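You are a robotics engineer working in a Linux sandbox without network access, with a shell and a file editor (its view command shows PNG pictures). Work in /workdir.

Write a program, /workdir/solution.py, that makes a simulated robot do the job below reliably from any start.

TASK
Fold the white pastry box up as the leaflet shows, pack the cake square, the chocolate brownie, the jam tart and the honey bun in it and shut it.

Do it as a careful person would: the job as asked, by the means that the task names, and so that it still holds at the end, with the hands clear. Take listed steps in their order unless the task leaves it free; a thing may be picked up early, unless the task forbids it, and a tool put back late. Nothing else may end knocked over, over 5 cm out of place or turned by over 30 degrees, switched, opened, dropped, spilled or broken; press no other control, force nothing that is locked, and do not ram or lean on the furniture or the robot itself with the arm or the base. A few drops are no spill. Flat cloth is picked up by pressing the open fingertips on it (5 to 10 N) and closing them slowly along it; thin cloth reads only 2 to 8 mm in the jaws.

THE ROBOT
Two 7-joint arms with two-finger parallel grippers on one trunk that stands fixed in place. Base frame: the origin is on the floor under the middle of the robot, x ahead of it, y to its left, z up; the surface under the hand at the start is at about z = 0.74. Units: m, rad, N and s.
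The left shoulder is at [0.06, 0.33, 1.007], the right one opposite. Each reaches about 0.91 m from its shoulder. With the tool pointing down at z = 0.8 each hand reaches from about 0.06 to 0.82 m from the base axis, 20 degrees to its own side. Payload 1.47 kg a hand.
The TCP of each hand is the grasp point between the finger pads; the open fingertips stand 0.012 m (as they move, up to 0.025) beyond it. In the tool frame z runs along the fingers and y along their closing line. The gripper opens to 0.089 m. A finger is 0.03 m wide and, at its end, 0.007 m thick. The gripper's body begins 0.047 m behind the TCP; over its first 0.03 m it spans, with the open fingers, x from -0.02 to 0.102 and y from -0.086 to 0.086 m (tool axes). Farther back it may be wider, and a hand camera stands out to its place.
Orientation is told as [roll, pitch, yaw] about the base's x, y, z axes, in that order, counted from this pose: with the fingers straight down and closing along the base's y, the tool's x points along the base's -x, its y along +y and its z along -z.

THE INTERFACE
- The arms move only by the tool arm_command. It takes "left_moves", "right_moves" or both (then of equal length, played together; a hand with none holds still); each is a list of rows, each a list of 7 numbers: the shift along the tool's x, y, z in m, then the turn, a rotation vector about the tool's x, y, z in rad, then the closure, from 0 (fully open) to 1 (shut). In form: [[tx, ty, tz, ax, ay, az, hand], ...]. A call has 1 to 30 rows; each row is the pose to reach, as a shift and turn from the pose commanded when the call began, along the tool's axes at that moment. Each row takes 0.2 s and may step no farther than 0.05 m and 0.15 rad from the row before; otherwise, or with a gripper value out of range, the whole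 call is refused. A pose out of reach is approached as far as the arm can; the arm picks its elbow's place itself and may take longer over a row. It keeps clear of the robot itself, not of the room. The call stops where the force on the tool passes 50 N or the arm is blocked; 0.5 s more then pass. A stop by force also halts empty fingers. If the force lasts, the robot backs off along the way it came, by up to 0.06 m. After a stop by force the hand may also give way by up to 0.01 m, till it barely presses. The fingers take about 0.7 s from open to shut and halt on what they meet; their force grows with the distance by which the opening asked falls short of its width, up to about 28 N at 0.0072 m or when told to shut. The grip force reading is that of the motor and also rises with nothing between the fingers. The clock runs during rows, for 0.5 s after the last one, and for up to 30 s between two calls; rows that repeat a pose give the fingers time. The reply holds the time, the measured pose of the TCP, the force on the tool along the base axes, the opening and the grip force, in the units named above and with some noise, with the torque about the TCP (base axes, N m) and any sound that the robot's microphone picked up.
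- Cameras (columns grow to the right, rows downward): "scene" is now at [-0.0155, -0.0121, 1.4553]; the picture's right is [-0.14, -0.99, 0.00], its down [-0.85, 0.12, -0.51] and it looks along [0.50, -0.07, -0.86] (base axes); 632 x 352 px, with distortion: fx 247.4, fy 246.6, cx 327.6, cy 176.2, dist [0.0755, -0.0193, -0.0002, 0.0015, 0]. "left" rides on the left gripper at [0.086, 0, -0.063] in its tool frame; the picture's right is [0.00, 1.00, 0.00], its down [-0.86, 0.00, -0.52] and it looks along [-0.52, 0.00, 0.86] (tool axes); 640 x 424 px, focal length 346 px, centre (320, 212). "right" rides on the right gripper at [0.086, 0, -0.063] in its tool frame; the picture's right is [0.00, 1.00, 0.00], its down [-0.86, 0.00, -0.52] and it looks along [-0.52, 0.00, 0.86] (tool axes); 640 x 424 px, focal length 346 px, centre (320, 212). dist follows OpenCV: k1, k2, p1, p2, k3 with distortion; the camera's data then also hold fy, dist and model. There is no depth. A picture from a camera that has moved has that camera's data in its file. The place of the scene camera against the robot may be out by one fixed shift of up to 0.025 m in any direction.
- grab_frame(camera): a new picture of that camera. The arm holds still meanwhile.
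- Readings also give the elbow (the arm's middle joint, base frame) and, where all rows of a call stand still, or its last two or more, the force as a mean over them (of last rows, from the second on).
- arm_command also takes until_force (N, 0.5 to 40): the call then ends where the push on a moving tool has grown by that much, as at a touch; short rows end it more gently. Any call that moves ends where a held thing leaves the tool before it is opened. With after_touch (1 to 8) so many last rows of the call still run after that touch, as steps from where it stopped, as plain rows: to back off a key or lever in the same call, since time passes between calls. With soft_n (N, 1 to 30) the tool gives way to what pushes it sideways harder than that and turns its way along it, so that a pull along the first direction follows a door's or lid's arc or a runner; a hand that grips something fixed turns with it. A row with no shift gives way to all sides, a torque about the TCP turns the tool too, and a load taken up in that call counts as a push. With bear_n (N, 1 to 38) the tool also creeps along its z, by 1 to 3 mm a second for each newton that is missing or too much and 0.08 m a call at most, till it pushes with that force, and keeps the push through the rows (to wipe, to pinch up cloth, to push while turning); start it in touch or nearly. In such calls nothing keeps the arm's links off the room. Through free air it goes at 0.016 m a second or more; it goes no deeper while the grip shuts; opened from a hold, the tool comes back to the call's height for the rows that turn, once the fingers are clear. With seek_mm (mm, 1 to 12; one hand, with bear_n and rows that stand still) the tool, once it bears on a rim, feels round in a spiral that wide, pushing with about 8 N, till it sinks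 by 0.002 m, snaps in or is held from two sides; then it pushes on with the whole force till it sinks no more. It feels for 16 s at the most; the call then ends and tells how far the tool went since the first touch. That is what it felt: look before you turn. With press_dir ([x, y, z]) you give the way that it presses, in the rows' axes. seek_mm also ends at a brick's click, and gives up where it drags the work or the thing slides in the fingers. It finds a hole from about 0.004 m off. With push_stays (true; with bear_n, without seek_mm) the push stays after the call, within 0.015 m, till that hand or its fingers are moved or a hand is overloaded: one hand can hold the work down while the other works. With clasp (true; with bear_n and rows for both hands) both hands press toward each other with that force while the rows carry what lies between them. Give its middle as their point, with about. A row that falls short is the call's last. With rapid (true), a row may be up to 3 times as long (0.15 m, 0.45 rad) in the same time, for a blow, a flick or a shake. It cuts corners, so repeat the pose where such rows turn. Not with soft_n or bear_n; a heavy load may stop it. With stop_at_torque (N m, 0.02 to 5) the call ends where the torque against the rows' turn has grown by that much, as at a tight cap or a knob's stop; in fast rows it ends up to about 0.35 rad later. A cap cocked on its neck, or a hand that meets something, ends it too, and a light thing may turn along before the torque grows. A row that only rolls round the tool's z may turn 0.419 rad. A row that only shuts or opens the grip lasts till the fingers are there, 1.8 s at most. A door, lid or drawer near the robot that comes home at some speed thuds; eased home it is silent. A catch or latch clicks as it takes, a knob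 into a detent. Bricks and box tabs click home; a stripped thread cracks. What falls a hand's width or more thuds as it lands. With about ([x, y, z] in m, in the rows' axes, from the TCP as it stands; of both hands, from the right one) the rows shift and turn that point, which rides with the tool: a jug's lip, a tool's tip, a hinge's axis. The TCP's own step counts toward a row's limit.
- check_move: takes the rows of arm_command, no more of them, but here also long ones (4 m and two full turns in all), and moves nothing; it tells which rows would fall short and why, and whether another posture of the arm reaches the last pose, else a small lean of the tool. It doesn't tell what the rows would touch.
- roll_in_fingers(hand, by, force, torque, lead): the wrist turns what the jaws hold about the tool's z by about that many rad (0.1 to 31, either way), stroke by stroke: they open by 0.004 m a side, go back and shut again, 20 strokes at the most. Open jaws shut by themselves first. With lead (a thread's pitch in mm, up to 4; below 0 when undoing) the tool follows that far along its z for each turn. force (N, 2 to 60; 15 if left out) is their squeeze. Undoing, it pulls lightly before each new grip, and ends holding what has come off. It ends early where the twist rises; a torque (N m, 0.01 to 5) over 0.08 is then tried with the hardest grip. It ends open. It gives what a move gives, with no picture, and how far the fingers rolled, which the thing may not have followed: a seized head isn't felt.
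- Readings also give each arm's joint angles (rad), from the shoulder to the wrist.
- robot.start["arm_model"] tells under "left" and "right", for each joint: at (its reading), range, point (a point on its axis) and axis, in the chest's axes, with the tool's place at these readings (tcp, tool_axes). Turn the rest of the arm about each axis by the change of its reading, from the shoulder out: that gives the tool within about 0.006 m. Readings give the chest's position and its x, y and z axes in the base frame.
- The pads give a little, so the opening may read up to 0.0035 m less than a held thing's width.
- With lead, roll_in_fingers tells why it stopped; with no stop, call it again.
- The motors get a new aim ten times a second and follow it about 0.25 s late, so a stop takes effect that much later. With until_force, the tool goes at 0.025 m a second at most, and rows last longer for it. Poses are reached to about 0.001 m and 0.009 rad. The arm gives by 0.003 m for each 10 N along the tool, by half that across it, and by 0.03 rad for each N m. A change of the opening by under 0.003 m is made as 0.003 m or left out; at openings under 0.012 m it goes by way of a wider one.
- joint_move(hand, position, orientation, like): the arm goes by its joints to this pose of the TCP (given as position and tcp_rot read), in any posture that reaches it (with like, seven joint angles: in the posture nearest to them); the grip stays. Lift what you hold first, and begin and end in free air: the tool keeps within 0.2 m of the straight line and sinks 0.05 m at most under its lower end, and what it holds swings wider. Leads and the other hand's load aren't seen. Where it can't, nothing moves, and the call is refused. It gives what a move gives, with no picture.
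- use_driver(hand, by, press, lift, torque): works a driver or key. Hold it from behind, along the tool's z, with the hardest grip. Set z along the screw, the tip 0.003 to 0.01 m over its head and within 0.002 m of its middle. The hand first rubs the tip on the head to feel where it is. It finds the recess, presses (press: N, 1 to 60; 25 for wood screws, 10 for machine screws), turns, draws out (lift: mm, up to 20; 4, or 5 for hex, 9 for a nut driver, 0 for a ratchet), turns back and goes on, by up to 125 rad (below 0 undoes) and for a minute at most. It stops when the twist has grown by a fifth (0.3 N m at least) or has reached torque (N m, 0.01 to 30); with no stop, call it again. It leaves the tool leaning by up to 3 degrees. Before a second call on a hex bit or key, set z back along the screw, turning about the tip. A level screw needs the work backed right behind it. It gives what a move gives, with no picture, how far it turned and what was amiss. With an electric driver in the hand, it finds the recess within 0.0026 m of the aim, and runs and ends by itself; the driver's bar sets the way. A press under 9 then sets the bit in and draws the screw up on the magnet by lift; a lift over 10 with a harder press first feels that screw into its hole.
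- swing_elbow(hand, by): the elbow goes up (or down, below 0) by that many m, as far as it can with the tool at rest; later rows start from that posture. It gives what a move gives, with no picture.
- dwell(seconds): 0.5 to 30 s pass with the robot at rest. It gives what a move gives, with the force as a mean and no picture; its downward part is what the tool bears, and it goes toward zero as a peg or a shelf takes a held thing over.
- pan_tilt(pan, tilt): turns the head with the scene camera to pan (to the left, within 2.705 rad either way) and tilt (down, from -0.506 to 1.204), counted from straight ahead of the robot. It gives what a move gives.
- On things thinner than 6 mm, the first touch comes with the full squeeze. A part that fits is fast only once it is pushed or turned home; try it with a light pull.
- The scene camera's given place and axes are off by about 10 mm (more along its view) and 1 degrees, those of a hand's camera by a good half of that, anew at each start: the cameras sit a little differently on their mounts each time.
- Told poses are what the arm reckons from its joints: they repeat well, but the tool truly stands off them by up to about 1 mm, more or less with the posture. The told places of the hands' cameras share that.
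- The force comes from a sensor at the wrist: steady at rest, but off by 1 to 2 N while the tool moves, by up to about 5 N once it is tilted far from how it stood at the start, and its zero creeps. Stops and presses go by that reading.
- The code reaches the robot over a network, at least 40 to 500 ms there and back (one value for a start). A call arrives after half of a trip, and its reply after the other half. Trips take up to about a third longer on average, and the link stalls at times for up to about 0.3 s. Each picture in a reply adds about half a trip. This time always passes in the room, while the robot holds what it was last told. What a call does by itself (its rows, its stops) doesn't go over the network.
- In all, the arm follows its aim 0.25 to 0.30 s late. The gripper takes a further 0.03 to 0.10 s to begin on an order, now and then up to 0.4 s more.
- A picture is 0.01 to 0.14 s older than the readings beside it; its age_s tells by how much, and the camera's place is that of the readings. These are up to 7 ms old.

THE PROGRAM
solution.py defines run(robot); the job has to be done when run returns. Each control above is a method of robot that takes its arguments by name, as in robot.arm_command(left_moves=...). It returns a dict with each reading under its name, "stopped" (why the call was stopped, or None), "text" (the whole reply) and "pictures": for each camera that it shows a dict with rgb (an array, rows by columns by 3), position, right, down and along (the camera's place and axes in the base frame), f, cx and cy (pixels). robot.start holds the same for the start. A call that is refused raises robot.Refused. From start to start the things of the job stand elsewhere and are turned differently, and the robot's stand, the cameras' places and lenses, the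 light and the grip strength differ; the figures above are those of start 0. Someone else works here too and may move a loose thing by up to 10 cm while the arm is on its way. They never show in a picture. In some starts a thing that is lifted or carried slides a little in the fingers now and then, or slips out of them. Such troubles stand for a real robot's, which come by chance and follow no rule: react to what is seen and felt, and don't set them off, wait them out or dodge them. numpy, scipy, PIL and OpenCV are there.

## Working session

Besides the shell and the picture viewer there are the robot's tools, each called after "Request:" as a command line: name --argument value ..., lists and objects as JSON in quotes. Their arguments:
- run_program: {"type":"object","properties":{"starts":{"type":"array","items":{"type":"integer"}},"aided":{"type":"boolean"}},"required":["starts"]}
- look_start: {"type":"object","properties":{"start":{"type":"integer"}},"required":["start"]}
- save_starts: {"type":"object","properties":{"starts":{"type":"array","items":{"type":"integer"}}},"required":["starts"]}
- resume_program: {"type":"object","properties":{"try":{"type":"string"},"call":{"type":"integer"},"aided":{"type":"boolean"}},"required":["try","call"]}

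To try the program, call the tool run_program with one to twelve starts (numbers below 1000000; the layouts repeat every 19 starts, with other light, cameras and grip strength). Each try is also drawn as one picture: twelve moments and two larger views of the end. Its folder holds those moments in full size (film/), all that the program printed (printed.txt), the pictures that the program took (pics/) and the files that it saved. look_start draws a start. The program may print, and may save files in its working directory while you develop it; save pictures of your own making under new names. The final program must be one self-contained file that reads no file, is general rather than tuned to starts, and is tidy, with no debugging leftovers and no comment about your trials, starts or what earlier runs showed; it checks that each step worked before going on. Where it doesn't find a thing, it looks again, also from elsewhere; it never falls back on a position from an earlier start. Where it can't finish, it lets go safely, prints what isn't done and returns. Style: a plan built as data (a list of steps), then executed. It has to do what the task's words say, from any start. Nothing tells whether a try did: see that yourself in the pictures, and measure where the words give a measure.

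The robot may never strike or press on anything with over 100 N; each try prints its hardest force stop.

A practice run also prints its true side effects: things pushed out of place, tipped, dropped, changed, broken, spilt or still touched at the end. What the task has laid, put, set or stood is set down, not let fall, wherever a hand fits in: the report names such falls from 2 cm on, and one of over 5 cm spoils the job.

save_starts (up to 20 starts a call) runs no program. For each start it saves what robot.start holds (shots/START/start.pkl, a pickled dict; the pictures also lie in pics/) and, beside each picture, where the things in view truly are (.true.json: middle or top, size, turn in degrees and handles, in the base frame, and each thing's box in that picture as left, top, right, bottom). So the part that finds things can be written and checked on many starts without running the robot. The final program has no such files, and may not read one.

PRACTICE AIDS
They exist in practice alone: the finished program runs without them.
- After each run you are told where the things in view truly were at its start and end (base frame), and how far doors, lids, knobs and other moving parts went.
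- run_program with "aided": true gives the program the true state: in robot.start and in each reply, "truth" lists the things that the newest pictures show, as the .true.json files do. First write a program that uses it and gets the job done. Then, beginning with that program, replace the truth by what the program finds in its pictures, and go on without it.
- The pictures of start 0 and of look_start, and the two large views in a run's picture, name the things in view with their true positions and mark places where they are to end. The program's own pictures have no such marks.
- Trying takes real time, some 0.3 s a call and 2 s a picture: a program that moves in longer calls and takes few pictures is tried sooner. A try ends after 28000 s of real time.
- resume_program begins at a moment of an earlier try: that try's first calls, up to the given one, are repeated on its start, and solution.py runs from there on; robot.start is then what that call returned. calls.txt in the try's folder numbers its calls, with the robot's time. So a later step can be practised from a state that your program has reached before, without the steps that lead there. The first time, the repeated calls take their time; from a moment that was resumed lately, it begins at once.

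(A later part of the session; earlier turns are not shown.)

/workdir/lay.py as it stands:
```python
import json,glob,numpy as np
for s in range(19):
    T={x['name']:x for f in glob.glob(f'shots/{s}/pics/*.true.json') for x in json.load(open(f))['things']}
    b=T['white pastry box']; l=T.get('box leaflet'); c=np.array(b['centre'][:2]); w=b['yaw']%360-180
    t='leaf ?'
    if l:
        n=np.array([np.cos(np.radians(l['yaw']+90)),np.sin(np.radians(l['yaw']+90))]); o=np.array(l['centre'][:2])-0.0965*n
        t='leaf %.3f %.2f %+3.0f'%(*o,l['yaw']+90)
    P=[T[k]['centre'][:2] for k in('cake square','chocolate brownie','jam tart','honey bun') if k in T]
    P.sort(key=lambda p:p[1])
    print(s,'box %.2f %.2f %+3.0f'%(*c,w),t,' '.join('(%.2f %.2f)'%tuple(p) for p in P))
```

```bash
cd /workdir && cat lib.py dev.py main.py mk lg mont
```

```text
import re
import numpy as np
import cv2
from scipy.spatial.transform import Rotation as Rot

HANDS = ("left", "right")
DOWN = np.diag([-1.0, 1.0, -1.0])


def rot(axis, deg):
    return Rot.from_euler(axis, deg, degrees=True).as_matrix()


def unit(v):
    v = np.asarray(v, float)
    return v / np.linalg.norm(v)


def turn_between(a, b):
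    return Rot.from_matrix(a.T @ b).as_rotvec()


class Pose:
    def __init__(self, p, R, grip=None):
        self.p, self.R, self.grip = np.array(p, float), np.array(R, float), grip

    def shifted(self, d):
        return Pose(self.p + d, self.R, self.grip)

    def toward(self, other, t):
        R = self.R @ Rot.from_rotvec(t * turn_between(self.R, other.R)).as_matrix()
        return Pose(self.p + t * (other.p - self.p), R, self.grip + t * (other.grip - self.grip))


class Arms:
    def __init__(self, robot):
        self.robot = robot
        self.last = robot.start
        self.aim = {}
        for h in HANDS:
            self.aim[h] = self.pose(h)
            self.aim[h].grip = float(np.clip(1 - self.gap(h) / 0.0889, 0, 1))

    def pose(self, h):
        R = Rot.from_euler("xyz", self.last[h + "_tcp_rot"]).as_matrix() @ DOWN
        return Pose(self.last[h + "_position"], R, self.aim[h].grip if h in self.aim else 0.0)

    def gap(self, h):
        return self.last[h + "_finger_gap"]

    def force(self, h):
        return np.array(self.last[h + "_contact_force"])

    def rows(self, paths, step, turn):
        n = max(len(p) for p in paths.values())
        out = {h: [] for h in paths}
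        at = {h: self.aim[h] for h in paths}
        for i in range(n):
            to = {}
            for h, p in paths.items():
                q = p[min(i, len(p) - 1)]
                to[h] = Pose(q.p, q.R, at[h].grip if q.grip is None else q.grip)
            k = max(max(np.linalg.norm(to[h].p - at[h].p) / step,
                        np.linalg.norm(turn_between(at[h].R, to[h].R)) / turn) for h in paths)
            k = max(1, int(np.ceil(k - 1e-6)))
            for h in paths:
                out[h] += [at[h].toward(to[h], (j + 1) / k) for j in range(k)]
            at = to
        return out

    def move(self, paths, step=0.035, turn=0.12, carrying=False, **options):
        paths = {h: p if isinstance(p, list) else [p] for h, p in paths.items()}
        rows = self.rows(paths, step, turn)
        n, i = len(next(iter(rows.values()))), 0
        while i < n:
            args = {}
            for h, r in rows.items():
                a = self.aim[h]
                args[h + "_moves"] = [[*map(float, a.R.T @ (q.p - a.p)), *map(float, turn_between(a.R, q.R)),
                                       float(np.clip(q.grip, 0, 1))] for q in r[i:i + 30]]
            self.last = self.robot.arm_command(**args, **options)
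            stopped = self.last["stopped"]
            for h, r in rows.items():
                self.aim[h] = r[i:i + 30][-1]
            if stopped or "bear_n" in options or "soft_n" in options or "out of reach" in self.last["text"]:
                for h in rows:
                    self.aim[h] = self.pose(h)
            if stopped and not carrying and "held thing left" in self.last["text"]:
                row = i + int(re.search(r"stopped in row (\d+)", self.last["text"]).group(1)) - 1
                return self.move({h: r[row:] for h, r in rows.items()}, step, turn, **options)
            if stopped:
                return stopped
            i += 30


OPEN = 0.0889


def tip_reach(gap):
    s = (0.035465 - (OPEN - gap) / 2) / 0.055
    return 0.0122 + 0.055 * np.sqrt(1 - s * s) - 0.042039


class Frame:
    def __init__(self, origin, yaw):
        self.o, self.yaw = np.array(origin, float), yaw
        self.R = rot("z", yaw)

    def at(self, mm):
        return self.o + self.R @ np.asarray(mm, float) / 1000

    def local(self, p):
        return self.R.T @ (np.asarray(p) - self.o) * 1000

    def tip(self, mm, R, gap=0.0, point=(0, 0, 0)):
        R = self.R @ R
        off = np.asarray(point, float) / 1000 + [0, 0, tip_reach(gap / 1000)]
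        return Pose(self.at(mm) - R @ off, R, 1 - gap / 1000 / OPEN)

import json, pickle
np.set_printoptions(precision=1, suppress=True, linewidth=200)
TRUTH = {}
def note(r):
    for x in r.get('truth') or []:
        TRUTH[x['name'].replace('white pastry box ', '')] = dict(x, t=r.get('time'))
SHORT = {'left side':'Ls','right side':'Rs','left front ear':'Lfe','right front ear':'Rfe','left back ear':'Lbe','right back ear':'Rbe','front wall':'fw','wall top':'wt','inner wall':'iw','back wall':'bw','lid':'lid','left lid wing':'Lw','right lid wing':'Rw','lid flap':'flap'}
def tline(r):
    T = {x['name'].replace('white pastry box ', ''): x for x in r.get('truth') or []}
    s = ' '.join(f"{b}={T[a]['now']:.0f}" for a, b in SHORT.items() if a in T and abs(T[a]['now'])>(2.5 if b in('lid','Lw','Rw','flap') else 0.4))
    b = T.get('white pastry box')
    return s + (f" box={b['centre']} {b['yaw']} tilt {b['tilt']}" if b else '')
def extra(r):
    skip=('time','left_','right_','chest','head','left joints','right joints')
    return ' | '.join(l for l in r['text'].split('\n') if not l.startswith(skip))
def shot(A, cam, name=None):
    r = A.robot.grab_frame(camera=cam)
    note(r)
    print('  shot', cam, name, tline(r))
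    if name:
        im = r['pictures'][cam]['rgb'][:, :, ::-1]
        cv2.imwrite('s_' + name + '.png', im if cam == 'scene' else im[::-1, ::-1])
    return r['pictures'][cam]
def show(A, h, tag=''):
    r = A.last; note(r)
    print(tag, h, 't', r['time'], 'p', A.pose(h).p * 1000, 'err', (A.pose(h).p - A.aim[h].p) * 1000, 'F', A.force(h), 'gap', A.gap(h), r['stopped'] or '', extra(r), tline(r))
_LOG = []
def print(*a):
    with open('log.txt', 'a') as f: f.write(' '.join(map(str, a)) + '\n')
def tbox():
    b = TRUTH['white pastry box']
    return Frame([b['centre'][0], b['centre'][1], 0.740], (b['yaw'] % 360) - 180)
def show(A, h, tag='', B=None):
    r = A.last; note(r); B = B or tbox(); q = A.pose(h)
    tip = B.local(q.p + q.R[:, 2] * tip_reach(A.gap(h)))
    e = extra(r).replace('the force on the tool changed by as much as was asked; the commanded pose now lies on the row\'s line, as far along as the tool got','touch')
    print(tag, h[0].upper(), 'tip', tip, 'err', B.R.T @ (q.p - A.aim[h].p) * 1000, 'F', B.R.T @ A.force(h), 'gap', round(A.gap(h)*1000,1), e, tline(r))
def yawed(h, A, to, z=None):
    """spin the vertical tool to an absolute yaw through its free range"""
    R = A.aim[h].R @ DOWN.T; s = 1 if h == 'left' else -1
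    y = s * np.degrees(np.arctan2(R[1, 0], R[0, 0])); y = (y + 40) % 360 - 40
    return [s * v for v in np.linspace(y, s * to, 4)[1:]]
Z=lambda a: rot('z',a)@DOWN
def brief(A,h,tag,B,pt=(0,0,0),keys=None):
    r=A.last; note(r); q=A.pose(h)
    tip=B.local(q.p+q.R@(np.array(pt)/1000+[0,0,tip_reach(A.gap(h))]))
    e=extra(r).replace('the force on the tool changed by as much as was asked; the commanded pose now lies on the row\'s line, as far along as the tool got','touch')
    b=tbox()
    print(tag,h[0].upper(),tip,'F',B.R.T@A.force(h),e[:150],tline(r).split('box=')[0],'d',B.local(b.o)[:2],round(b.yaw-B.yaw))
def press(A,h,want,n=3):
    for i in range(n):
        d=A.force(h)-want
        if np.linalg.norm(d)<1.2: break
        A.move({h:[A.aim[h].shifted(d*[0.0004,0.0004,0.00045])]*2})
def ang(k,d=None):
    return TRUTH[k]['now'] if k in TRUTH or d is None else d
def look(A,*cams):
    for c in cams: note(A.robot.grab_frame(camera=c))
def drag(A,B,T):
    pts={'left':[0,60],'right':[0,-220]}; R={'left':Z(-0+270),'right':Z(-270)}
    R={'left':Z(0),'right':Z(0)}
    A.move({h:[B.tip([*pts[h],150],R[h]),B.tip([*pts[h],15],R[h])] for h in HANDS},turn=0.145)
    A.move({h:[B.tip([*pts[h],-0.5],R[h])]*2 for h in HANDS},step=0.005)
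    for h in HANDS: brief(A,h,'dragpress',B)
    n=8
    Fs=[Frame(B.o+(T.o-B.o)*t,B.yaw+(T.yaw-B.yaw)*t) for t in np.linspace(0,1,n+1)[1:]]
    A.move({h:[F.tip([*pts[h],-0.5],R[h]) for F in Fs] for h in HANDS},step=0.01)
    for h in HANDS: brief(A,h,'dragged',T)
    A.move({h:[T.tip([*pts[h],120],R[h])] for h in HANDS})
X,Y,UP=np.eye(3)
def sind(a): return np.sin(np.radians(a))
def cosd(a): return np.cos(np.radians(a))
def axes(along,camera):
    z=unit(along); x=unit(camera-np.dot(camera,z)*z)
    return np.column_stack([x,np.cross(z,x),z])
def pose(B,tip,along,camera,gap=0,pad=None,ask=None):
    R=axes(along,camera)
    side=0 if pad is None else np.sign(R[:,1]@pad)
    q=B.tip(tip,R,gap,(0,side*gap/2,0))
    if ask is not None: q.grip=1-ask/88.9
    return q
def spin(A,h,q,z=None):
    """poses that turn the vertical tool to q's yaw through the wrist's free range, on the way to q"""
    s=1 if h=='left' else -1
    def yaw(R):
        x=R[:,0]; y=R[:,1]; v=np.array([-x[0]+y[1],-x[1]-y[0]])
        return (s*np.degrees(np.arctan2(v[1],v[0]))+45)%360-45
    a=A.aim[h]; y0,y1=yaw(a.R),yaw(q.R)
    if abs(y1-y0)<120: return [q]
    return [Pose(a.p+(q.p-a.p)*t,Z(s*(y0+(y1-y0)*t))) for t in (1/3,2/3)]+[q]
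def br(A,h,tag,B):
    r=A.last; note(r); q=A.pose(h); b=tbox()
    tip=B.local(q.p+q.R[:,2]*tip_reach(A.gap(h)))
    e=extra(r).replace('the force on the tool changed by as much as was asked; the commanded pose now lies on the row\'s line, as far along as the tool got','touch').replace('; the commanded pose is now the measured one','')
    print(tag,h[0].upper(),tip,'F',B.R.T@A.force(h),'g%.0f/%.0fN'%(A.gap(h)*1000,r[h+'_gripper_force']),e[:170],tline(r).split('box=')[0],'d',B.local(b.o)[:2],round(b.yaw-B.yaw),'t%d'%TRUTH['white pastry box']['tilt'])
    if 'passed its limit' in r['text']: raise SystemExit
def drag(A,B,T,z=-2):
    pts={'left':[0,60],'right':[0,-220]}; R={'left':Z(0),'right':Z(0)}
    A.move({h:[B.tip([*pts[h],150],R[h]),B.tip([*pts[h],12],R[h])] for h in HANDS},turn=0.145)
    n=3
    Fs=[Frame(B.o+(T.o-B.o)*t,B.yaw+(T.yaw-B.yaw)*t) for t in np.linspace(0,1,n+1)]
    A.move({h:[B.tip([*pts[h],4],R[h]),B.tip([*pts[h],z],R[h])]+[F.tip([*pts[h],z],R[h]) for F in Fs]+[T.tip([*pts[h],z],R[h]),T.tip([*pts[h],10],R[h]),T.tip([*pts[h],120],R[h])] for h in HANDS},step=0.03)
    for h in HANDS: br(A,h,'dragged',T)
def run(robot):
    robot=Count(robot); robot.n=AT; A=Arms(robot); note(robot.start)
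    if 'white pastry box' not in TRUTH: look(A,'scene','left','right')
    names=[s.__name__[3:] for s in STAGES]
    for s in STAGES[names.index(FROM):names.index(TO)+1]:
        print('==',s.__name__,'after call',robot.n)
        try: s(A)
        except SystemExit: break
    print('== end',robot.n)
#!/bin/bash
# mk FROM TO files...
cd /workdir; f=$1; t=$2; shift 2; (cat lib.py dev.py geom.py "$@"; echo "FROM,TO,AT='$f','$t',${AT:-0}"; cat main.py) > solution.py; python3 -m py_compile solution.py
#!/bin/bash
# lg : newest run's log
d=$(ls -d /workdir/runs/[0-9]* | tail -1); echo $d; grep -v '  shot' $d/log.txt | cut -c1-${W:-230}
#!/usr/bin/env python3
import sys,glob,cv2,numpy as np,os
# mont RUNNUM cols scale [names...]
d=sorted(glob.glob(f'/workdir/runs/{int(sys.argv[1]):03d}_*'))[0]
cols=int(sys.argv[2]); sc=float(sys.argv[3])
fs=[f for n in sys.argv[4:] for f in sorted(glob.glob(f'{d}/s_{n}.png'))] or sorted(glob.glob(d+'/s_*.png'))
ims=[]
for f in fs:
    im=cv2.imread(f)
    if im.shape[0]==352 and os.environ.get('CROP'):
        x,y,w=map(int,os.environ['CROP'].split(',')); im=im[y:y+w*424//640,x:x+w]
    im=cv2.resize(im,(int(640*sc),int(424*sc)),interpolation=cv2.INTER_CUBIC if sc>=1 else cv2.INTER_AREA)
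    cv2.putText(im,os.path.basename(f)[2:-4],(4,16),0,0.55,(0,255,255),1); ims.append(im)
while len(ims)%cols: ims.append(ims[0]*0)
cv2.imwrite('/workdir/v/a.png',np.vstack([np.hstack(ims[i:i+cols]) for i in range(0,len(ims),cols)]))
```

```bash
cd /workdir && cat f2.py
```

```text
class Count:
    def __init__(s,r): s.r=r; s.n=0; s.start=r.start
    def __getattr__(s,k):
        f=getattr(s.r,k)
        if not callable(f) or k=='Refused': return f
        def g(**a):
            s.n+=1; return f(**a)
        return g
SIDE={'left':1,'right':-1}
def tool(h,lean=0,out=X,tilt=25):
    """fingers down; body leant toward `out` (about the y axis) and tilted toward the hand's own side; camera on top"""
    s=SIDE[h]
    return axes(-(cosd(tilt)*(cosd(lean)*UP+sind(lean)*out)+sind(tilt)*s*Y),-s*Y)
def at(B,p,R,gap=0,pad=None,ask=None,low=False):
    side=0 if pad is None else np.sign(R[:,1]@pad)
    pt=np.array([0,side*gap/2,0.])
    if low: pt[0]=-15*np.clip(R[2,0]*10,-1,1)
    q=B.tip(p,R,gap,pt)
    if ask is not None: q.grip=1-ask/88.9
    return q
def holder(B,h,xy,z,R=None):
    return at(B,[*xy,z],tool(h) if R is None else R,low=True)
def goto(A,T,**kw):
    A.move({h:spin(A,h,q) for h,q in T.items()},turn=0.145,step=0.045,**kw)
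def rise(A,h,dz=0.1): A.move({h:A.aim[h].shifted([0,0,dz])})
def up(q,mm): return q.shifted([0,0,mm/1000])
def hold(A,B,h,xy,R=None,z=-5):
    A.move({h:[holder(B,h,xy,v,R) for v in (20,6,z)]}); br(A,h,'hold',B)
def st_drag(A):
    B=tbox(); T=np.array([0.205+0.131-0.016,B.o[1]-0.005,0.74])
    drag(A,B,Frame(B.o+(T-B.o)*1.22,-0.2*B.yaw))
def st_lever(A):
    look(A,'scene'); B=tbox(); y=30
    Rh=tool('right',14); H=lambda z: holder(B,'right',(106,-25),z,Rh)
    def K(b,inter,lean=12,gap=80,h=9,ask=None):
        r=212.5-inter; R=tool('left',lean,-X); d=-UP*cosd(lean)+X*sind(lean)
        return at(B,np.array([81.5-r*cosd(b),y,r*sind(b)])+d*h,R,gap,-X,ask)
    def N(b,lean,r=24,gap=3,ask=0):
        d=-UP*cosd(lean)+X*sind(lean)
        return at(B,np.array([83.5-163*cosd(b),y,1.5+163*sind(b)])-d*r,tool('left',lean,-X),gap,None,ask)
    goto(A,{'left':up(K(0,-6),100),'right':H(100)})
    A.move({'left':[up(K(0,-6),20),K(0,-6),K(0,-6)],'right':[H(15),H(4),H(-4)]})
    for h in HANDS: br(A,h,'placed',B)
    A.move({'left':[K(0,0),K(0,4),K(0,5),K(8,6),K(16,7,gap=70),K(25,8,gap=60),K(35,8,gap=50),K(45,8,15,gap=40),K(55,7,18,gap=30,h=12),K(63,5,22,gap=24,h=20)]}); br(A,'left','63',B); br(A,'right','63',B)
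    A.move({'left':[N(63,24,gap=12,ask=12),N(63,24),N(63,24),N(63,24)]}); br(A,'left','pinch',B)
    away=holder(B,'right',(90,-190),130,Rh)
    A.move({'left':[N(50,20),N(38,15),N(25,10),N(12,5),N(0,0),N(0,-15)],'right':[H(-3),H(1),H(18),H(60),H(100),away]}); br(A,'left','down',B)
    A.move({'left':[N(0,15),N(0,20),N(0,20,gap=30,ask=30),N(0,20,gap=45,ask=45),N(0,20,gap=45,ask=45),N(0,10,100,gap=45,ask=45)]}); br(A,'left','free',B)
def sweep(A,B,h,c,o,L,phi0,top,press=4,wait=4):
    """c hinge point, o outward (along x)"""
    depth=min(12,L*sind(phi0)-8); c=np.array(c,float)
    def P(a,z,lean,gap): return at(B,c+o*a+UP*z,tool(h,lean,o),gap,o)
    def edge(phi,inter,lean,gap):
        a=(L-inter)*cosd(phi)+1.5*sind(phi); z=1.5+(L-inter)*sind(phi)-1.5*cosd(phi)
        return P(a-depth*sind(lean),z-depth*cosd(lean),lean,gap)
    def face(phi,lean,gap,r=L-10):
        return at(B,c+o*(r*cosd(phi)+1.5*sind(phi))+UP*(1.5+r*sind(phi)-1.5*cosd(phi)),tool(h,lean,o),gap,o,low=True)
    ph=np.linspace(phi0,80,5)
    path=[edge(phi0,-9,18,50),edge(phi0,4,18,50)]+[edge(p,4,l,g) for p,l,g in zip(ph[1:],(18,15,10,5),(45,40,35,30))]
    over=[face(p,-3,20) for p in np.linspace(100,top,6)]
    back=over[::-1]+[face(75,0,35),up(face(75,0,35),70)]
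    return path+over+[up(over[-1],-press)]*wait,back
def fold_side(A,h,sx):
    look(A,'left'); B=tbox(); s=SIDE[h]; o='left' if h=='right' else 'right'
    path,back=sweep(A,B,h,[81.5*sx,45*s,0],X*sx,49.5,ang('left side' if sx>0 else 'right side'),148,0)
    xy=(-40*sx,-78*s)
    goto(A,{h:up(path[0],80),o:holder(B,o,xy,90)})
    A.move({h:[up(path[0],20),path[0],path[0]],o:[holder(B,o,xy,z) for z in (15,5,-5)]}); br(A,o,'hold',B)
    A.move({h:path},step=0.02); br(A,h,'top',B)
    A.move({h:back},step=0.02); br(A,h,'rest',B)
    A.move({o:holder(B,o,xy,100)})
def st_far(A): fold_side(A,'right',1)
def st_near(A): fold_side(A,'left',-1)
def sync(A,h): A.aim[h]=A.pose(h)
def bear(A,B,h,xy,R,n=16):
    goto(A,{h:holder(B,h,xy,90,R)})
    A.move({h:[holder(B,h,xy,v,R) for v in (20,6)]})
    q=A.aim[h]
    A.move({h:[q]*5},bear_n=n,push_stays=True,press_dir=list(map(float,q.R.T@-UP))); br(A,h,'bear',B)
def unbear(A,h,dz=100):
    A.move({h:up(A.aim[h],dz)}); sync(A,h)
def ear(B,h,sx,sy,top=115,z=25,r=38):
    R=tool(h); s=(50-z)/-R[2,2]
    C=np.array([R@[a*15,b*w,-d] for a in(-1,1) for b in(-1,1) for d,w in((0,4),(s,11))])[:,:2]
    def P(a,extra=0):
        e=np.array([-sx*sind(a),sy*cosd(a)]); n=np.array([sx*cosd(a),sy*sind(a)])
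        d=C@n; w=np.exp(-(d-d.min())/2); c=w@C/w.sum()
        p=np.array([sx*85,sy*83.2])+e*(r-c@e)+n*(1.5+extra-d.min())
        return at(B,[*p,z],R)
    lead=-(C[:,1]*sy).min()
    def S(x,v,gap,ask=None): return at(B,[sx*x,sy*(83.2+v+lead),z],R,gap,None,ask)
    crease=[P(10,32)]+[P(a) for a in np.linspace(10,top,7)]+[S(50,15,0),S(52,42,0)]
    squeeze=[S(68,42,30),S(85,42,58),S(85,42,58),S(85,-28,58),S(84,-33,40),S(83,-36,20),S(82,-36,6,0),S(82,-36,6,0),S(82,-36,6,0)]
    back=[S(84,-33,40),S(85,-28,58),S(85,-28,58),S(85,20,58),up(S(85,20,58),60)]
    return crease,squeeze,back
def fold_ear(A,B,h,sx,sy):
    crease,squeeze,back=ear(B,h,sx,sy)
    goto(A,{h:up(crease[0],60)})
    A.move({h:crease},step=0.02); br(A,h,'ear crease',B)
    A.move({h:squeeze},step=0.02); br(A,h,'ear squeeze',B)
    A.move({h:back},step=0.03); br(A,h,'ear rest',B)
def st_ears(A):
    look(A,'left'); B=tbox()
    bear(A,B,'right',(45,-235),tool('right'),20)
    fold_ear(A,B,'left',-1,-1); unbear(A,'right'); B=tbox()
    goto(A,{'left':holder(B,'left',(-20,45),120)})
    bear(A,B,'left',(0,55),tool('left'),20)
    fold_ear(A,B,'right',1,-1); unbear(A,'left'); B=tbox()
    goto(A,{'left':at(B,[100,150,100],tool('left'))})
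    bear(A,B,'right',(0,-55),axes(-UP,-Y),20)
    fold_ear(A,B,'left',1,1); fold_ear(A,B,'left',-1,1); unbear(A,'right')
def about(B,q,c,axis,deg):
    R=B.R@rot(axis,deg)@B.R.T; o=B.at(c)
    return Pose(o+R@(q.p-o),R@q.R,q.grip)
def side_grip(B,h,sx,y,phi,r=22,gap=3,ask=0):
    d=X*sx*cosd(phi)+UP*sind(phi)
    return at(B,np.array([81.5*sx,y,1.5])+d*r,tool(h,90-phi,X*sx),gap,None,ask)
def st_pitch(A):
    look(A,'left'); B=tbox(); h='right'
    G=lambda **k: side_grip(B,h,1,50,88,**k)
    goto(A,{h:G(r=90,gap=40,ask=40),'left':at(B,[-40,260,160],tool('left'))})
    A.move({h:[G(gap=40,ask=40),G(gap=15,ask=15),G(),G(),G()]}); br(A,h,'pinch',B)
    P=lambda a: up(about(B,G(),[0,86.6,0],'x',-a),1)
    A.move({h:[P(a) for a in (8,16,24,32,42,42,42)]}); br(A,h,'pitch',B)
    A.move({h:[P(a) for a in (30,20,10,0)]+[G(gap=30,ask=30),G(gap=40,ask=40),G(gap=40,ask=40),G(r=90,gap=40,ask=40)]}); br(A,h,'free',B)
def ytool(lean,cam=X): return axes(-UP*cosd(lean)-Y*sind(lean),cam)
def u(a): return Y*cosd(a)+UP*sind(a)
FH=np.array([0,86.6,1.5])
def st_front(A):
    look(A,'left'); B=tbox(); a0=ang('front wall'); L=102; h='left'
    def E(a,inter,lean,gap,depth=12):
        R=ytool(lean); return at(B,FH+u(a)*(L-inter)+R[:,2]*depth,R,gap,Y)
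    def N(a,b,gap=3,ask=0,r=-1):
        return at(B,FH+u(a)*49.2+u(b)*r,ytool(90-b),gap,None,ask)
    goto(A,{h:up(E(a0,-9,22,50),80)})
    bear(A,B,'right',(0,-40),axes(-UP,-Y),22)
    A.move({h:[up(E(a0,-9,22,50),20),E(a0,-9,22,50),E(a0,-9,22,50),E(a0,3,22,50),E(25,3,22,50),E(35,3,22,45),E(45,3,25,40),E(55,4,25,35,14),E(65,4,22,26,22),N(75,72,20,20,20),N(82,80,14,14),N(82,82,12,12),N(82,82),N(82,82),N(82,82)]},step=0.02); br(A,h,'pinched',B)
    A.move({h:[N(96,96)]*3}); br(A,h,'96',B)
    unbear(A,'right',80); A.move({'right':at(B,[60,-230,150],axes(-UP,-Y))})
    A.move({h:[N(70,96),N(50,100),N(42,120),N(36,140),N(36,140),N(36,140)]}); br(A,h,'140',B)
    A.move({h:[N(48,115),N(50,100),N(50,100,30,30),N(50,100,40,40),N(50,100,40,40),N(50,100,40,40,r=90)]}); br(A,h,'free',B)
def settle(A,h,q):
    e=q.p-A.pose(h).p; A.move({h:[A.aim[h].shifted(e)]*2}); return A.aim[h].p-q.p
def ear_pt(sx,sy,phi,e,s,r):
    U=X*sx*cosd(phi)+UP*sind(phi); N=-X*sx*sind(phi)+UP*cosd(phi)
    return np.array([sx*81.5,sy*83.2,1.5])+U*r+s*(cosd(e)*sy*Y+sind(e)*N)
def brace(A,B,h='right'):
    f=[ang('left side',76),ang('right side',72)]; e=[91,91]
    def Q(t,dz=0):
        a,b=[ear_pt(sx,-1,f[i]+(92-f[i])*t,e[i],51,40.5) for i,sx in enumerate((1,-1))]
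        gap=min(88.5,a[0]-b[0]); d=unit((a-b)*[1,0,1])
        return at(B,(a+b)/2+UP*dz,axes(np.cross(Y,d),-Y),gap)
    goto(A,{h:Q(0,50)})
    A.move({h:[Q(0,10),Q(0,1),Q(0,-1)]+[Q(t,-1) for t in(.2,.4,.6,.8,1,1)]},step=0.01); br(A,h,'braced',B)
    A.move({h:[A.aim[h]]*5},bear_n=13,push_stays=True); br(A,h,'bear',B)
def hook(B,a,r,lean,gap,ask=None):
    return at(B,FH+u(a)*r+u(a-90)*1.5,ytool(lean),gap,Y,ask)
def st_raise(A):
    look(A,'left'); B=tbox(); a0=ang('front wall'); h='left'
    def E(a,inter,lean,gap,depth=12,L=58):
        R=ytool(lean); return at(B,FH+u(a)*(L-inter)+R[:,2]*depth,R,gap,Y)
    W=lambda *a: hook(B,*a)
    goto(A,{h:up(E(a0,-9,22,70),80)})
    bear(A,B,'right',(0,-25),axes(-UP,-Y),22)
    A.move({h:[up(E(a0,-9,22,70),20),E(a0,-9,22,70),E(a0,-9,22,70),E(a0,2,22,70),E(35,2,25,70),E(50,2,30,72),W(65,46,40,74),W(78,45,50,74),W(90,45,55,74),W(101,45,55,74),W(101,45,55,74)]},step=0.02); br(A,h,'up',B)
    A.move({h:[W(78,45,50,74),W(55,46,42,74),W(35,50,40,74)]},step=0.02); br(A,h,'back',B)
    unbear(A,'right')
def st_tuck(A):
    look(A,'left'); B=tbox(); h='left'
    W=S=lambda *a: hook(B,*a)
    goto(A,{h:up(W(30,50,40,74).shifted(B.R@Y*0.02),80)}); A.move({h:[W(30,50,40,74).shifted(B.R@Y*0.02),W(30,50,40,74)]})
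    brace(A,B); B=tbox()
    A.move({h:[W(55,46,42,74),W(65,45,45,74),W(78,44,52,74),W(93,43,60,74),W(93,43,60,74)]},step=0.02); br(A,h,'up',B)
    def T(psi,lean,r=39,ask=None,dz=0):
        wt=min(88,psi-90 if psi<160 else 70+(psi-160)*0.4)
        t=FH+UP*49.2+u(90+wt)*6.6+u(psi)*r+u(psi-90)*1.5
        gap=(87-t[1])/cosd(lean)
        return at(B,t+UP*dz,ytool(lean),gap,-Y,ask)
    A.move({h:[S(93,43,60,58),T(141,48),T(170,22),T(195,0),T(210,0),T(225,0),T(225,0)]},step=0.02); br(A,h,'225',B)
    K=lambda lean,y,z=17,ask=0: at(B,[0,y,z],ytool(lean),16,None,ask)
    A.move({h:[T(235,0),T(243,0),K(0,75),K(0,75)]},step=0.02); br(A,h,'245',B)
    A.move({h:[K(6,76),K(12,77),K(12,77)]},step=0.02); br(A,h,'+12',B); shot(A,h,'t1')
    A.move({h:[K(0,79),K(-6,79),K(-6,79)]},step=0.02); br(A,h,'-6',B); shot(A,h,'t2')
    A.move({h:[K(0,80),K(8,80),K(8,80)]},step=0.02); br(A,h,'+8',B); shot(A,h,'t3')
    A.move({h:[K(0,81),K(-6,81),K(0,81),K(6,81),K(0,81,14),K(0,81,14)]},step=0.02); br(A,h,'down',B); shot(A,h,'t4')
    A.move({h:[K(0,76,15,ask=26)]*3},step=0.02); br(A,h,'open',B); shot(A,h,'t5')
def st_seat(A):
    look(A,'left'); B=tbox(); h='left'
    K=lambda lean,y,z=11,ask=0: at(B,[0,y,z],ytool(lean),10,None,ask)
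    A.move({h:[K(0,83,ask=20),K(0,83),K(0,83),K(0,83)]},step=0.02); br(A,h,'shut',B)
    A.move({h:[K(-8,83),K(-8,83)]},step=0.02); br(A,h,'-8',B)
    A.move({h:[K(0,83),K(4,83),K(-8,83),K(-8,83)]},step=0.02); br(A,h,'-8',B)
    A.move({h:[K(0,83,ask=26)]*3+[K(0,83,75,26),K(0,82,75),K(0,82,75),K(0,82,75),K(0,82,60)]},step=0.03); br(A,h,'over',B)
    A.move({h:[A.aim[h]]*8},bear_n=25); br(A,h,'press',B); shot(A,h,'t1')
    A.move({h:up(A.aim[h],80)}); unbear(A,'right'); br(A,h,'free',B); shot(A,h,'t2'); shot(A,'right','t3')
STAGES=[st_drag,st_lever,st_far,st_near,st_ears,st_pitch,st_front,st_tuck,st_seat]
```

```bash
cd /workdir && cat geom.py sim.py && sed -n '/^def st_lever/,/^def st_ears/p' runs/027_start17/solution.py; ls runs/044_start17 runs/044_start17/*/ | head -50
```

```text
class Kin:
    def __init__(s,h,st):
        m=st['arm_model'][h]; s.q0=np.array(m['at']); s.rng=np.array(m['range']); c=np.array([0,0,1.007])
        s.pt=np.array(m['point'])+c; s.ax=np.array([unit(a) for a in m['axis']]); s.tcp=np.array(m['tcp'])+c; s.R0=np.array(m['tool_axes']).T
    def fk(s,q):
        R=np.eye(3); t=np.zeros(3); P=[];X=[]
        for i in range(7):
            p=R@s.pt[i]+t; a=R@s.ax[i]; P.append(p); X.append(a)
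            r=cv2.Rodrigues(a*(q[i]-s.q0[i]))[0]; R=r@R; t=r@(t-p)+p
        return R@s.tcp+t,R@s.R0,np.array(P),np.array(X)
    def ik(s,pose,q,n=25,margin=0.03):
        q=np.array(q,float)
        for i in range(n):
            p,R,P,X=s.fk(q); e=np.r_[pose.p-p,0.3*cv2.Rodrigues(pose.R@R.T)[0].ravel()]
            if np.linalg.norm(e)<5e-4: break
            J=np.vstack([np.cross(X,p-P).T,0.3*X.T]); free=np.ones(7,bool)
            for k in range(3):
                Jf=J*free; dq=Jf.T@np.linalg.solve(Jf@Jf.T+1e-4*np.eye(6),e)
                bad=((q+dq<s.rng[:,0]+margin)|(q+dq>s.rng[:,1]-margin))&free
                if not bad.any(): break
                free&=~bad
            dq*=min(1,0.3/max(np.abs(dq).max(),1e-9)); q=np.clip(q+dq,s.rng[:,0]+margin,s.rng[:,1]-margin)
        return q,np.linalg.norm(e)
def hand_balls(q):
    g=(1-q.grip)*88.9
    b=[(0,s*y,z,r) for s in(-1,1) for y,z,r in((g/2+4,2,13),(g/2+12,-22,17),(g*0.4+33,-55,20),(g*0.22+32,-80,22),(22,-90,30),(14,-120,38))]
    b+=[(0,0,-150,42),(0,0,-195,45),(0,0,-247,52),(88,0,-72,29),(60,0,-112,25),(-48,0,-125,22)]
    b=np.array(b,float)/1000
    return q.p+b[:,:3]@q.R.T,b[:,3]
def arm_balls(K,q):
    p,R,P,Xa=K.fk(q); s,e,w=P[1],P[3],P[5]
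    c=[s-[0,0,z] for z in(0.2,0.1)]+[s,s+Xa[1]*0.04,s-Xa[1]*0.04]+[s+(e-s)*t for t in(.3,.55,.8,1)]+[e+(w-e)*t for t in(.2,.4,.6,.8,1)]
    return np.array(c),np.array([.065,.06,.065,.06,.06,.052,.052,.055,.065,.06,.05,.045,.048,.052])
def apart(a,b):
    return 1000*(np.linalg.norm(a[0][:,None]-b[0][None],axis=2)-a[1][:,None]-b[1][None]).min()
def leaf_gap(b,leaf):
    o,n=leaf; nn=np.array([n[0]*cosd(20),n[1]*cosd(20),-sind(20)]); u=np.array([n[0]*sind(20),n[1]*sind(20),cosd(20)])
    d=b[0]-o; over=np.maximum(0,d@u-0.282); side=np.maximum(0,np.abs(d@np.array([-n[1],n[0],0]))-0.21)
    dist=-(d@nn); out=np.hypot(over,side)
    return 1000*(np.where(out>0,np.hypot(dist,out),dist)-b[1]).min()
def clearance(K,q,aim,rows,leaf):
    n=len(next(iter(rows.values()))); w={}; q=dict(q)
    def keep(k,v,i):
        if v<w.get(k,(1e9,))[0]: w[k]=(v,i)
    arm={h:arm_balls(K[h],q[h]) for h in HANDS}
    for i in range(n):
        P={h:rows[h][i] if h in rows else aim[h] for h in HANDS}; H={h:hand_balls(P[h]) for h in HANDS}
        for h in rows:
            q[h],e=K[h].ik(P[h],q[h]); arm[h]=arm_balls(K[h],q[h]); keep('ik'+h[0],20-e*1e4,i)
            keep('tab'+h[0],10+1000*(H[h][0][:,2]-H[h][1]-0.74)[[2,3,4,5,8,9,10,11,15,16]].min(),i)
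            if leaf: keep('leaf'+h[0],min(leaf_gap(H[h],leaf),leaf_gap(arm[h],leaf)),i)
        keep('hh',apart(H['left'],H['right']),i)
        keep('Lh-Ra',apart(H['left'],arm['right']),i); keep('Rh-La',apart(H['right'],arm['left']),i); keep('aa',apart(arm['left'],arm['right']),i)
    return q,' '.join(f'{k}={v:.0f}@{i+1}/{n}' for k,(v,i) in w.items() if v<12)
def leaflet():
    l=TRUTH.get('box leaflet')
    if not l: return None
    n=np.array([cosd(l['yaw']+90),sind(l['yaw']+90)]); return np.r_[np.array(l['centre'][:2])-0.0965*n,0.74],n
# dry run: python3 sim.py START [box x y yaw] ; runs solution.py stages against a fake robot and prints clearances
import sys,pickle,json,glob,builtins,numpy as np
src=open('/workdir/solution.py').read()
G={'__name__':'s'}; exec(src,G); G['print']=builtins.print; G['DRY']=True
s=int(sys.argv[1]); st=pickle.load(open(f'/workdir/shots/{s}/start.pkl','rb'))
T=[x for f in glob.glob(f'/workdir/shots/{s}/pics/*.true.json') for x in json.load(open(f))['things']]
G['note']({'truth':T}); TR=G['TRUTH']
for a in sys.argv[2:]:
    k,v=a.split('=')
    if k=='box':
        x,y,w=map(float,v.split(',')); TR['white pastry box'].update(centre=[x,y,0.741],yaw=w+180)
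    else: TR.setdefault({b:a for a,b in G['SHORT'].items()}[k],{})['now']=float(v)
for a in G['SHORT']: TR.setdefault(a,{'now':0.0})
K={h:G['Kin'](h,st) for h in G['HANDS']}
class Fake:
    start=st
    def __getattr__(s,k): return lambda **a: dict(st,pictures={c:{} for c in('scene','left','right')})
Arms=G['Arms']; Q={h:st[h+'_joint angles'] for h in G['HANDS']}
def move(A,paths,step=0.035,turn=0.12,**o):
    global Q
    paths={h:p if isinstance(p,list) else [p] for h,p in paths.items()}
    rows=A.rows(paths,step,turn); Q,msg=G['clearance'](K,Q,A.aim,rows,G['leaflet']())
    f=sys._getframe(1); f=f.f_back if f.f_code.co_name in('goto','rise') else f
    if msg: print('  ',f.f_code.co_name,f.f_lineno-LINE0,msg)
    for h in rows: A.aim[h]=rows[h][-1]
LINE0=src[:src.index('class Count')].count('\n')
Arms.move=move; Arms.pose0=Arms.pose; Arms.pose=lambda A,h: A.aim[h] if h in A.aim else A.pose0(h)
for k in('br','shot','look'): G[k]=lambda *a,**k:None
G['run'](Fake())
def st_lever(A):
    look(A,'scene'); B=tbox(); y=30
    Rh=tool('right',14); H=lambda z: holder(B,'right',(106,-25),z,Rh)
    def K(b,inter,lean=12,gap=80,h=9,ask=None):
        r=212.5-inter; R=tool('left',lean,-X); d=-UP*cosd(lean)+X*sind(lean)
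        return at(B,np.array([81.5-r*cosd(b),y,r*sind(b)])+d*h,R,gap,-X,ask)
    def N(b,lean,r=24,gap=3,ask=0):
        d=-UP*cosd(lean)+X*sind(lean)
        return at(B,np.array([83.5-163*cosd(b),y,1.5+163*sind(b)])-d*r,tool('left',lean,-X),gap,None,ask)
    goto(A,{'left':up(K(0,-6),100),'right':H(100)})
    A.move({'left':[up(K(0,-6),20),K(0,-6),K(0,-6)],'right':[H(15),H(4),H(-4)]})
    for h in HANDS: br(A,h,'placed',B)
    A.move({'left':[K(0,0),K(0,4),K(0,5),K(8,6),K(16,7,gap=70),K(25,8,gap=60),K(35,8,gap=50),K(45,8,15,gap=40),K(55,7,18,gap=30,h=12),K(63,5,22,gap=24,h=20)]}); br(A,'left','63',B); br(A,'right','63',B)
    A.move({'left':[N(63,24,gap=12,ask=12),N(63,24),N(63,24),N(63,24)]}); br(A,'left','pinch',B)
    away=holder(B,'right',(90,-190),130,Rh)
    A.move({'left':[N(50,20),N(38,15),N(25,10),N(12,5),N(0,0),N(0,-10)],'right':[H(-3),H(1),H(18),H(60),H(100),away]}); br(A,'left','down',B)
    A.move({'left':[N(0,-48)]*8}); br(A,'left','over',B)
    A.move({'left':[N(0,10),N(0,10,gap=30,ask=30),N(0,10,gap=40,ask=40),N(0,10,gap=40,ask=40),N(0,10,100,gap=40,ask=40)]}); br(A,'left','free',B)
def sweep(A,B,h,c,o,L,phi0,top,wait=8):
    """c hinge point, o outward (along x)"""
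    depth=min(12,L*sind(phi0)-8); c=np.array(c,float)
    def P(a,z,lean,gap): return at(B,c+o*a+UP*z,tool(h,lean,o),gap,o)
    def edge(phi,inter,lean,gap):
        a=(L-inter)*cosd(phi)+1.5*sind(phi); z=1.5+(L-inter)*sind(phi)-1.5*cosd(phi)
        return P(a-depth*sind(lean),z-depth*cosd(lean),lean,gap)
    def face(phi,lean,gap,r=L-8):
        return at(B,c+o*(r*cosd(phi)+1.5*sind(phi))+UP*(1.5+r*sind(phi)-1.5*cosd(phi)),tool(h,lean,o),gap,o,low=True)
    ph=np.linspace(phi0,80,5)
    path=[edge(phi0,-7,18,50),edge(phi0,4,18,50)]+[edge(p,4,l,g) for p,l,g in zip(ph[1:],(18,15,10,5),(45,40,35,30))]
    path+=[face(p,0,28) for p in np.linspace(100,top,5)]
    back=path[:-6:-1]+[face(75,0,35),up(face(75,0,35),70)]
    return path+[path[-1]]*wait,back
def st_far(A):
    look(A,'left'); B=tbox()
    path,back=sweep(A,B,'right',[81.5,-45,0],X,49.5,ang('left side'),152)
    Rh=tool('left',0)
    goto(A,{'right':up(path[0],80),'left':holder(B,'left',(-30,78),90,Rh)})
    A.move({'right':[up(path[0],20),path[0],path[0]],'left':[holder(B,'left',(-30,78),z,Rh) for z in (15,5,-6)]}); br(A,'left','hold',B)
    A.move({'right':path},step=0.02); br(A,'right','top',B)
    A.move({'right':back},step=0.02); br(A,'right','rest',B)
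    A.move({'left':holder(B,'left',(-30,100),100,Rh)})
def ear(B,h,sx,sy,top=150,z=20,r=38):
    R=tool(h); s=(48-z)/-R[2,2]
    C=np.array([R@[a*15,b*w,-d] for a in(-1,1) for b in(-1,1) for d,w in((0,4),(s,11))])[:,:2]
    def P(a,extra=0):
        e=np.array([-sx*sind(a),sy*cosd(a)]); n=np.array([sx*cosd(a),sy*sind(a)])
        d=C@n; w=np.exp(-(d-d.min())/2); c=w@C/w.sum()
        p=np.array([sx*83,sy*83.2])+e*(r-c@e)+n*(1.5+extra-d.min())
        return at(B,[*p,z],R)
    return [P(10,32)]+[P(a) for a in np.linspace(10,top,9)],[P(a) for a in (130,110,90,70)]
def fold_ear(A,B,h,sx,sy):
    path,back=ear(B,h,sx,sy)
    goto(A,{h:up(path[0],60)})
    A.move({h:path+[path[-1]]*3},step=0.02); br(A,h,'ear top',B)
    A.move({h:back+[up(back[-1],60)]},step=0.03); br(A,h,'ear rest',B)
def st_ears(A):
runs/044_start17:
calls.txt
film
film.png
log.txt
pics
printed.txt
s_t1.png
s_t2.png
s_t3.png
solution.py

runs/044_start17/film/:
00_156s.png
01_156s.png
02_166s.png
03_166s.png
04_177s.png
05_177s.png
06_188s.png
07_188s.png
08_199s.png
09_199s.png
10_206s.png
11_206s.png

runs/044_start17/pics/:
117_left.json
117_left.png
118_left.json
118_left.png
125_left.json
125_left.png
128_left.json
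128_left.png
129_right.json
129_right.png
```

```bash
cd /workdir && python3 lay.py; cat shots/17/pics/*scene*.true.json 2>/dev/null | head -c 3500; ls shots/17 shots/17/pics
```

```text
0 box 0.39 -0.25  -8 leaf ? (0.49 -0.03) (0.32 0.01) (0.45 0.16) (0.34 0.17)
1 box 0.44 -0.17 -16 leaf ? (0.32 0.04) (0.54 0.11) (0.44 0.16) (0.36 0.24)
2 box 0.45 -0.21  -9 leaf 0.600 -0.23  -5 (0.64 0.04) (0.34 0.08) (0.49 0.09) (0.36 0.24)
3 box 0.43 -0.12 -14 leaf ? (0.35 0.15) (0.58 0.17) (0.45 0.23) (0.33 0.24)
4 box 0.39 -0.15 -12 leaf 0.564 -0.19  -1 (0.26 0.08) (0.41 0.15) (0.33 0.18) (0.52 0.18)
5 box 0.38 -0.21  -1 leaf 0.560 -0.28  -4 (0.52 0.07) (0.27 0.07) (0.36 0.12) (0.52 0.19)
6 box 0.32 -0.00  -5 leaf 0.503 -0.18  -8 (0.49 0.19) (0.47 0.28) (0.54 0.29) (0.36 0.29)
7 box 0.52 -0.18 -11 leaf 0.653 -0.30  -5 (0.35 -0.05) (0.59 0.08) (0.37 0.10) (0.49 0.13)
8 box 0.37 -0.25  -3 leaf ? (0.49 0.00) (0.53 0.10) (0.40 0.11) (0.54 0.20)
9 box 0.44 -0.15 -26 leaf 0.604 -0.20  -3 (0.31 0.03) (0.43 0.11) (0.45 0.21) (0.33 0.24)
10 box 0.36 -0.23 -18 leaf 0.560 -0.32  -1 (0.24 0.02) (0.52 0.03) (0.33 0.04) (0.42 0.20)
11 box 0.40 -0.17 +16 leaf 0.595 -0.10  +2 (0.42 0.12) (0.32 0.12) (0.52 0.23) (0.40 0.26)
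12 box 0.46 -0.03 -17 leaf 0.622 -0.09  -2 (0.41 0.21) (0.33 0.22) (0.56 0.24) (0.38 0.34)
13 box 0.42 -0.25  +2 leaf 0.573 -0.30  -2 (0.46 0.02) (0.34 0.02) (0.50 0.16) (0.30 0.17)
14 box 0.40 -0.15 -15 leaf ? (0.49 0.10) (0.36 0.11) (0.31 0.22) (0.52 0.29)
15 box 0.50 -0.20  -9 leaf 0.665 -0.32  +0 (0.36 0.03) (0.49 0.11) (0.41 0.16) (0.58 0.18)
16 box 0.38 -0.31  +1 leaf 0.540 -0.36  +3 (0.40 -0.05) (0.52 -0.02) (0.31 0.07) (0.34 0.18)
17 box 0.38 -0.17  +4 leaf 0.551 -0.20  +5 (0.28 0.06) (0.54 0.10) (0.37 0.14) (0.42 0.26)
18 box 0.48 -0.14  -3 leaf ? (0.54 0.12) (0.42 0.22) (0.59 0.25) (0.50 0.30)
{"time_s": 0.0, "things": [{"name": "white pastry box", "centre": [0.383, -0.165, 0.741], "size": [0.163, 0.173, 0.003], "yaw": -176.0, "tilt": 0, "foot_top_z": [0.74, 0.743], "box": [358, 160, 419, 207]}, {"name": "cake square", "centre": [0.535, 0.1, 0.752], "size": [0.045, 0.045, 0.024], "yaw": 143.0, "tilt": 0, "foot_top_z": [0.74, 0.764], "box": [299, 131, 317, 148]}, {"name": "white pastry box inside", "top": [0.383, -0.167, 0.743], "size": [0.136, 0.136], "yaw": -176.0}, {"name": "chocolate brownie", "centre": [0.423, 0.258, 0.751], "size": [0.048, 0.042, 0.022], "yaw": 101.0, "tilt": 0, "foot_top_z": [0.74, 0.762], "box": [248, 157, 265, 172]}, {"name": "jam tart", "centre": [0.279, 0.058, 0.75], "size": [0.05, 0.05, 0.021], "yaw": 169.0, "tilt": 0, "foot_top_z": [0.74, 0.761], "box": [305, 200, 322, 216]}, {"name": "honey bun", "centre": [0.369, 0.143, 0.752], "size": [0.051, 0.051, 0.024], "yaw": 29.0, "tilt": 0, "foot_top_z": [0.74, 0.764], "box": [281, 173, 298, 189]}, {"name": "box leaflet", "centre": [0.647, -0.187, 0.873], "size": [0.42, 0.193, 0.265], "yaw": -85.0, "tilt": 0, "foot_top_z": [0.74, 1.005], "box": [331, 40, 463, 143]}, {"name": "white pastry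 box back wall", "centre": [0.39, -0.276, 0.741], "moves": "turns", "axis": [-1.0, -0.07, 0.0], "pivot": [0.389, -0.251, 0.741], "now": -0.0, "shut_open": [90.0, 0.0], "box": [411, 160, 437, 206]}, {"name": "white pastry box left back ear", "centre": [0.496, -0.269, 0.741], "handles": [[0.488, -0.29, 0.741]], "moves": "turns", "axis": [-1.0, -0.07, 0.0], "pivot": [0.495, -0.241, 0.741], "now": 0.0, "shut_open": [90.0, 0.0], "box": [407, 149, 427, 160]}, {"name": "white pastry box left side", "centre": [0.489, -0.158, 0.741], "moves": "turns", "axis": [0.07, -1.0, 0.0], "pivot": [0.465, -0.16, 0.741], "now": 0.0, "shut_open": [90.0, 0.0], "box": [357, 149, 410, 161]}, {"name": "white pastry box right back ear", "centre": [0.285, -0.282, 0.741], "handles": [[0.29, -0.303, 0.741]], "moves": "turns", "axis": [-1.0, -0.07, 0.0], "pivot": [0.282, -0.255, 0.741], "now": 0.0, "shut_open": [90.0, 0.0], "box": [419, 207, 441, 221]}, {"name": "white pastry box lid", "centre": [0.397, -0.382, 0.741], "moves": "turns", "axis": [-1.0, -0.07, 0.0], "pivot": [0.392, -0.3, 0.741], "now": 0.0, "shut_open": [90.0, 0.0], "box": [427, 161, 494, 206]}, {"name": "white pastry box left lid wing", "centre": [0.493, -0.379, 0.741], "handles": [[0.508, -0.389, 0.741]], "moves": "turns", "axis": [0.07, -1.0, 0.0], "pivot": [0.474, -0.377, 0.741], "now": 0.0, "shut_open": [90.0, 0.0], "box": [428, 151, 475, 162]}, {"name": "white pastry box right side", "centre": [0.277, -0.172, 0.741], "moves": "turns", "axis": [-0.07, 1.0, 0.0], "pivot": [0.302, -0.17, 0.741], "now": 0.0, "shut_open": [90.0, 0.0], "box": [362, 206, 422, 223]}, {"name": "white pastry box front wall", "centre": [0.376, -0.054, 0.741], "moves": "turns", "axis": [1.0, 0.07, 0.0], "pivot": [0.378, -0.079, 0.741], "now": -0.0, "shut_open":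 [90.0, 0.0], "box": [342, 161, 361, 208]}, {"name": "white pastry box left front ear", "centre": [0.482, -0.046, 0.741], "handles": [[0.47, -0.024, 0.741]], "moves": "turns", "axis": [1.0, 0.07, 0.0], "pivot": [0.484, -0.075, 0.741], "now": -0.0, "shut_open": [90.0, 0.0], "box": [340, 150, 359, 161]}]}shots/17:
pics
start.pkl

shots/17/pics:
000_left.json
000_left.png
000_left.true.json
000_right.json
000_right.png
000_right.true.json
000_scene.json
000_scene.png
000_scene.true.json
```

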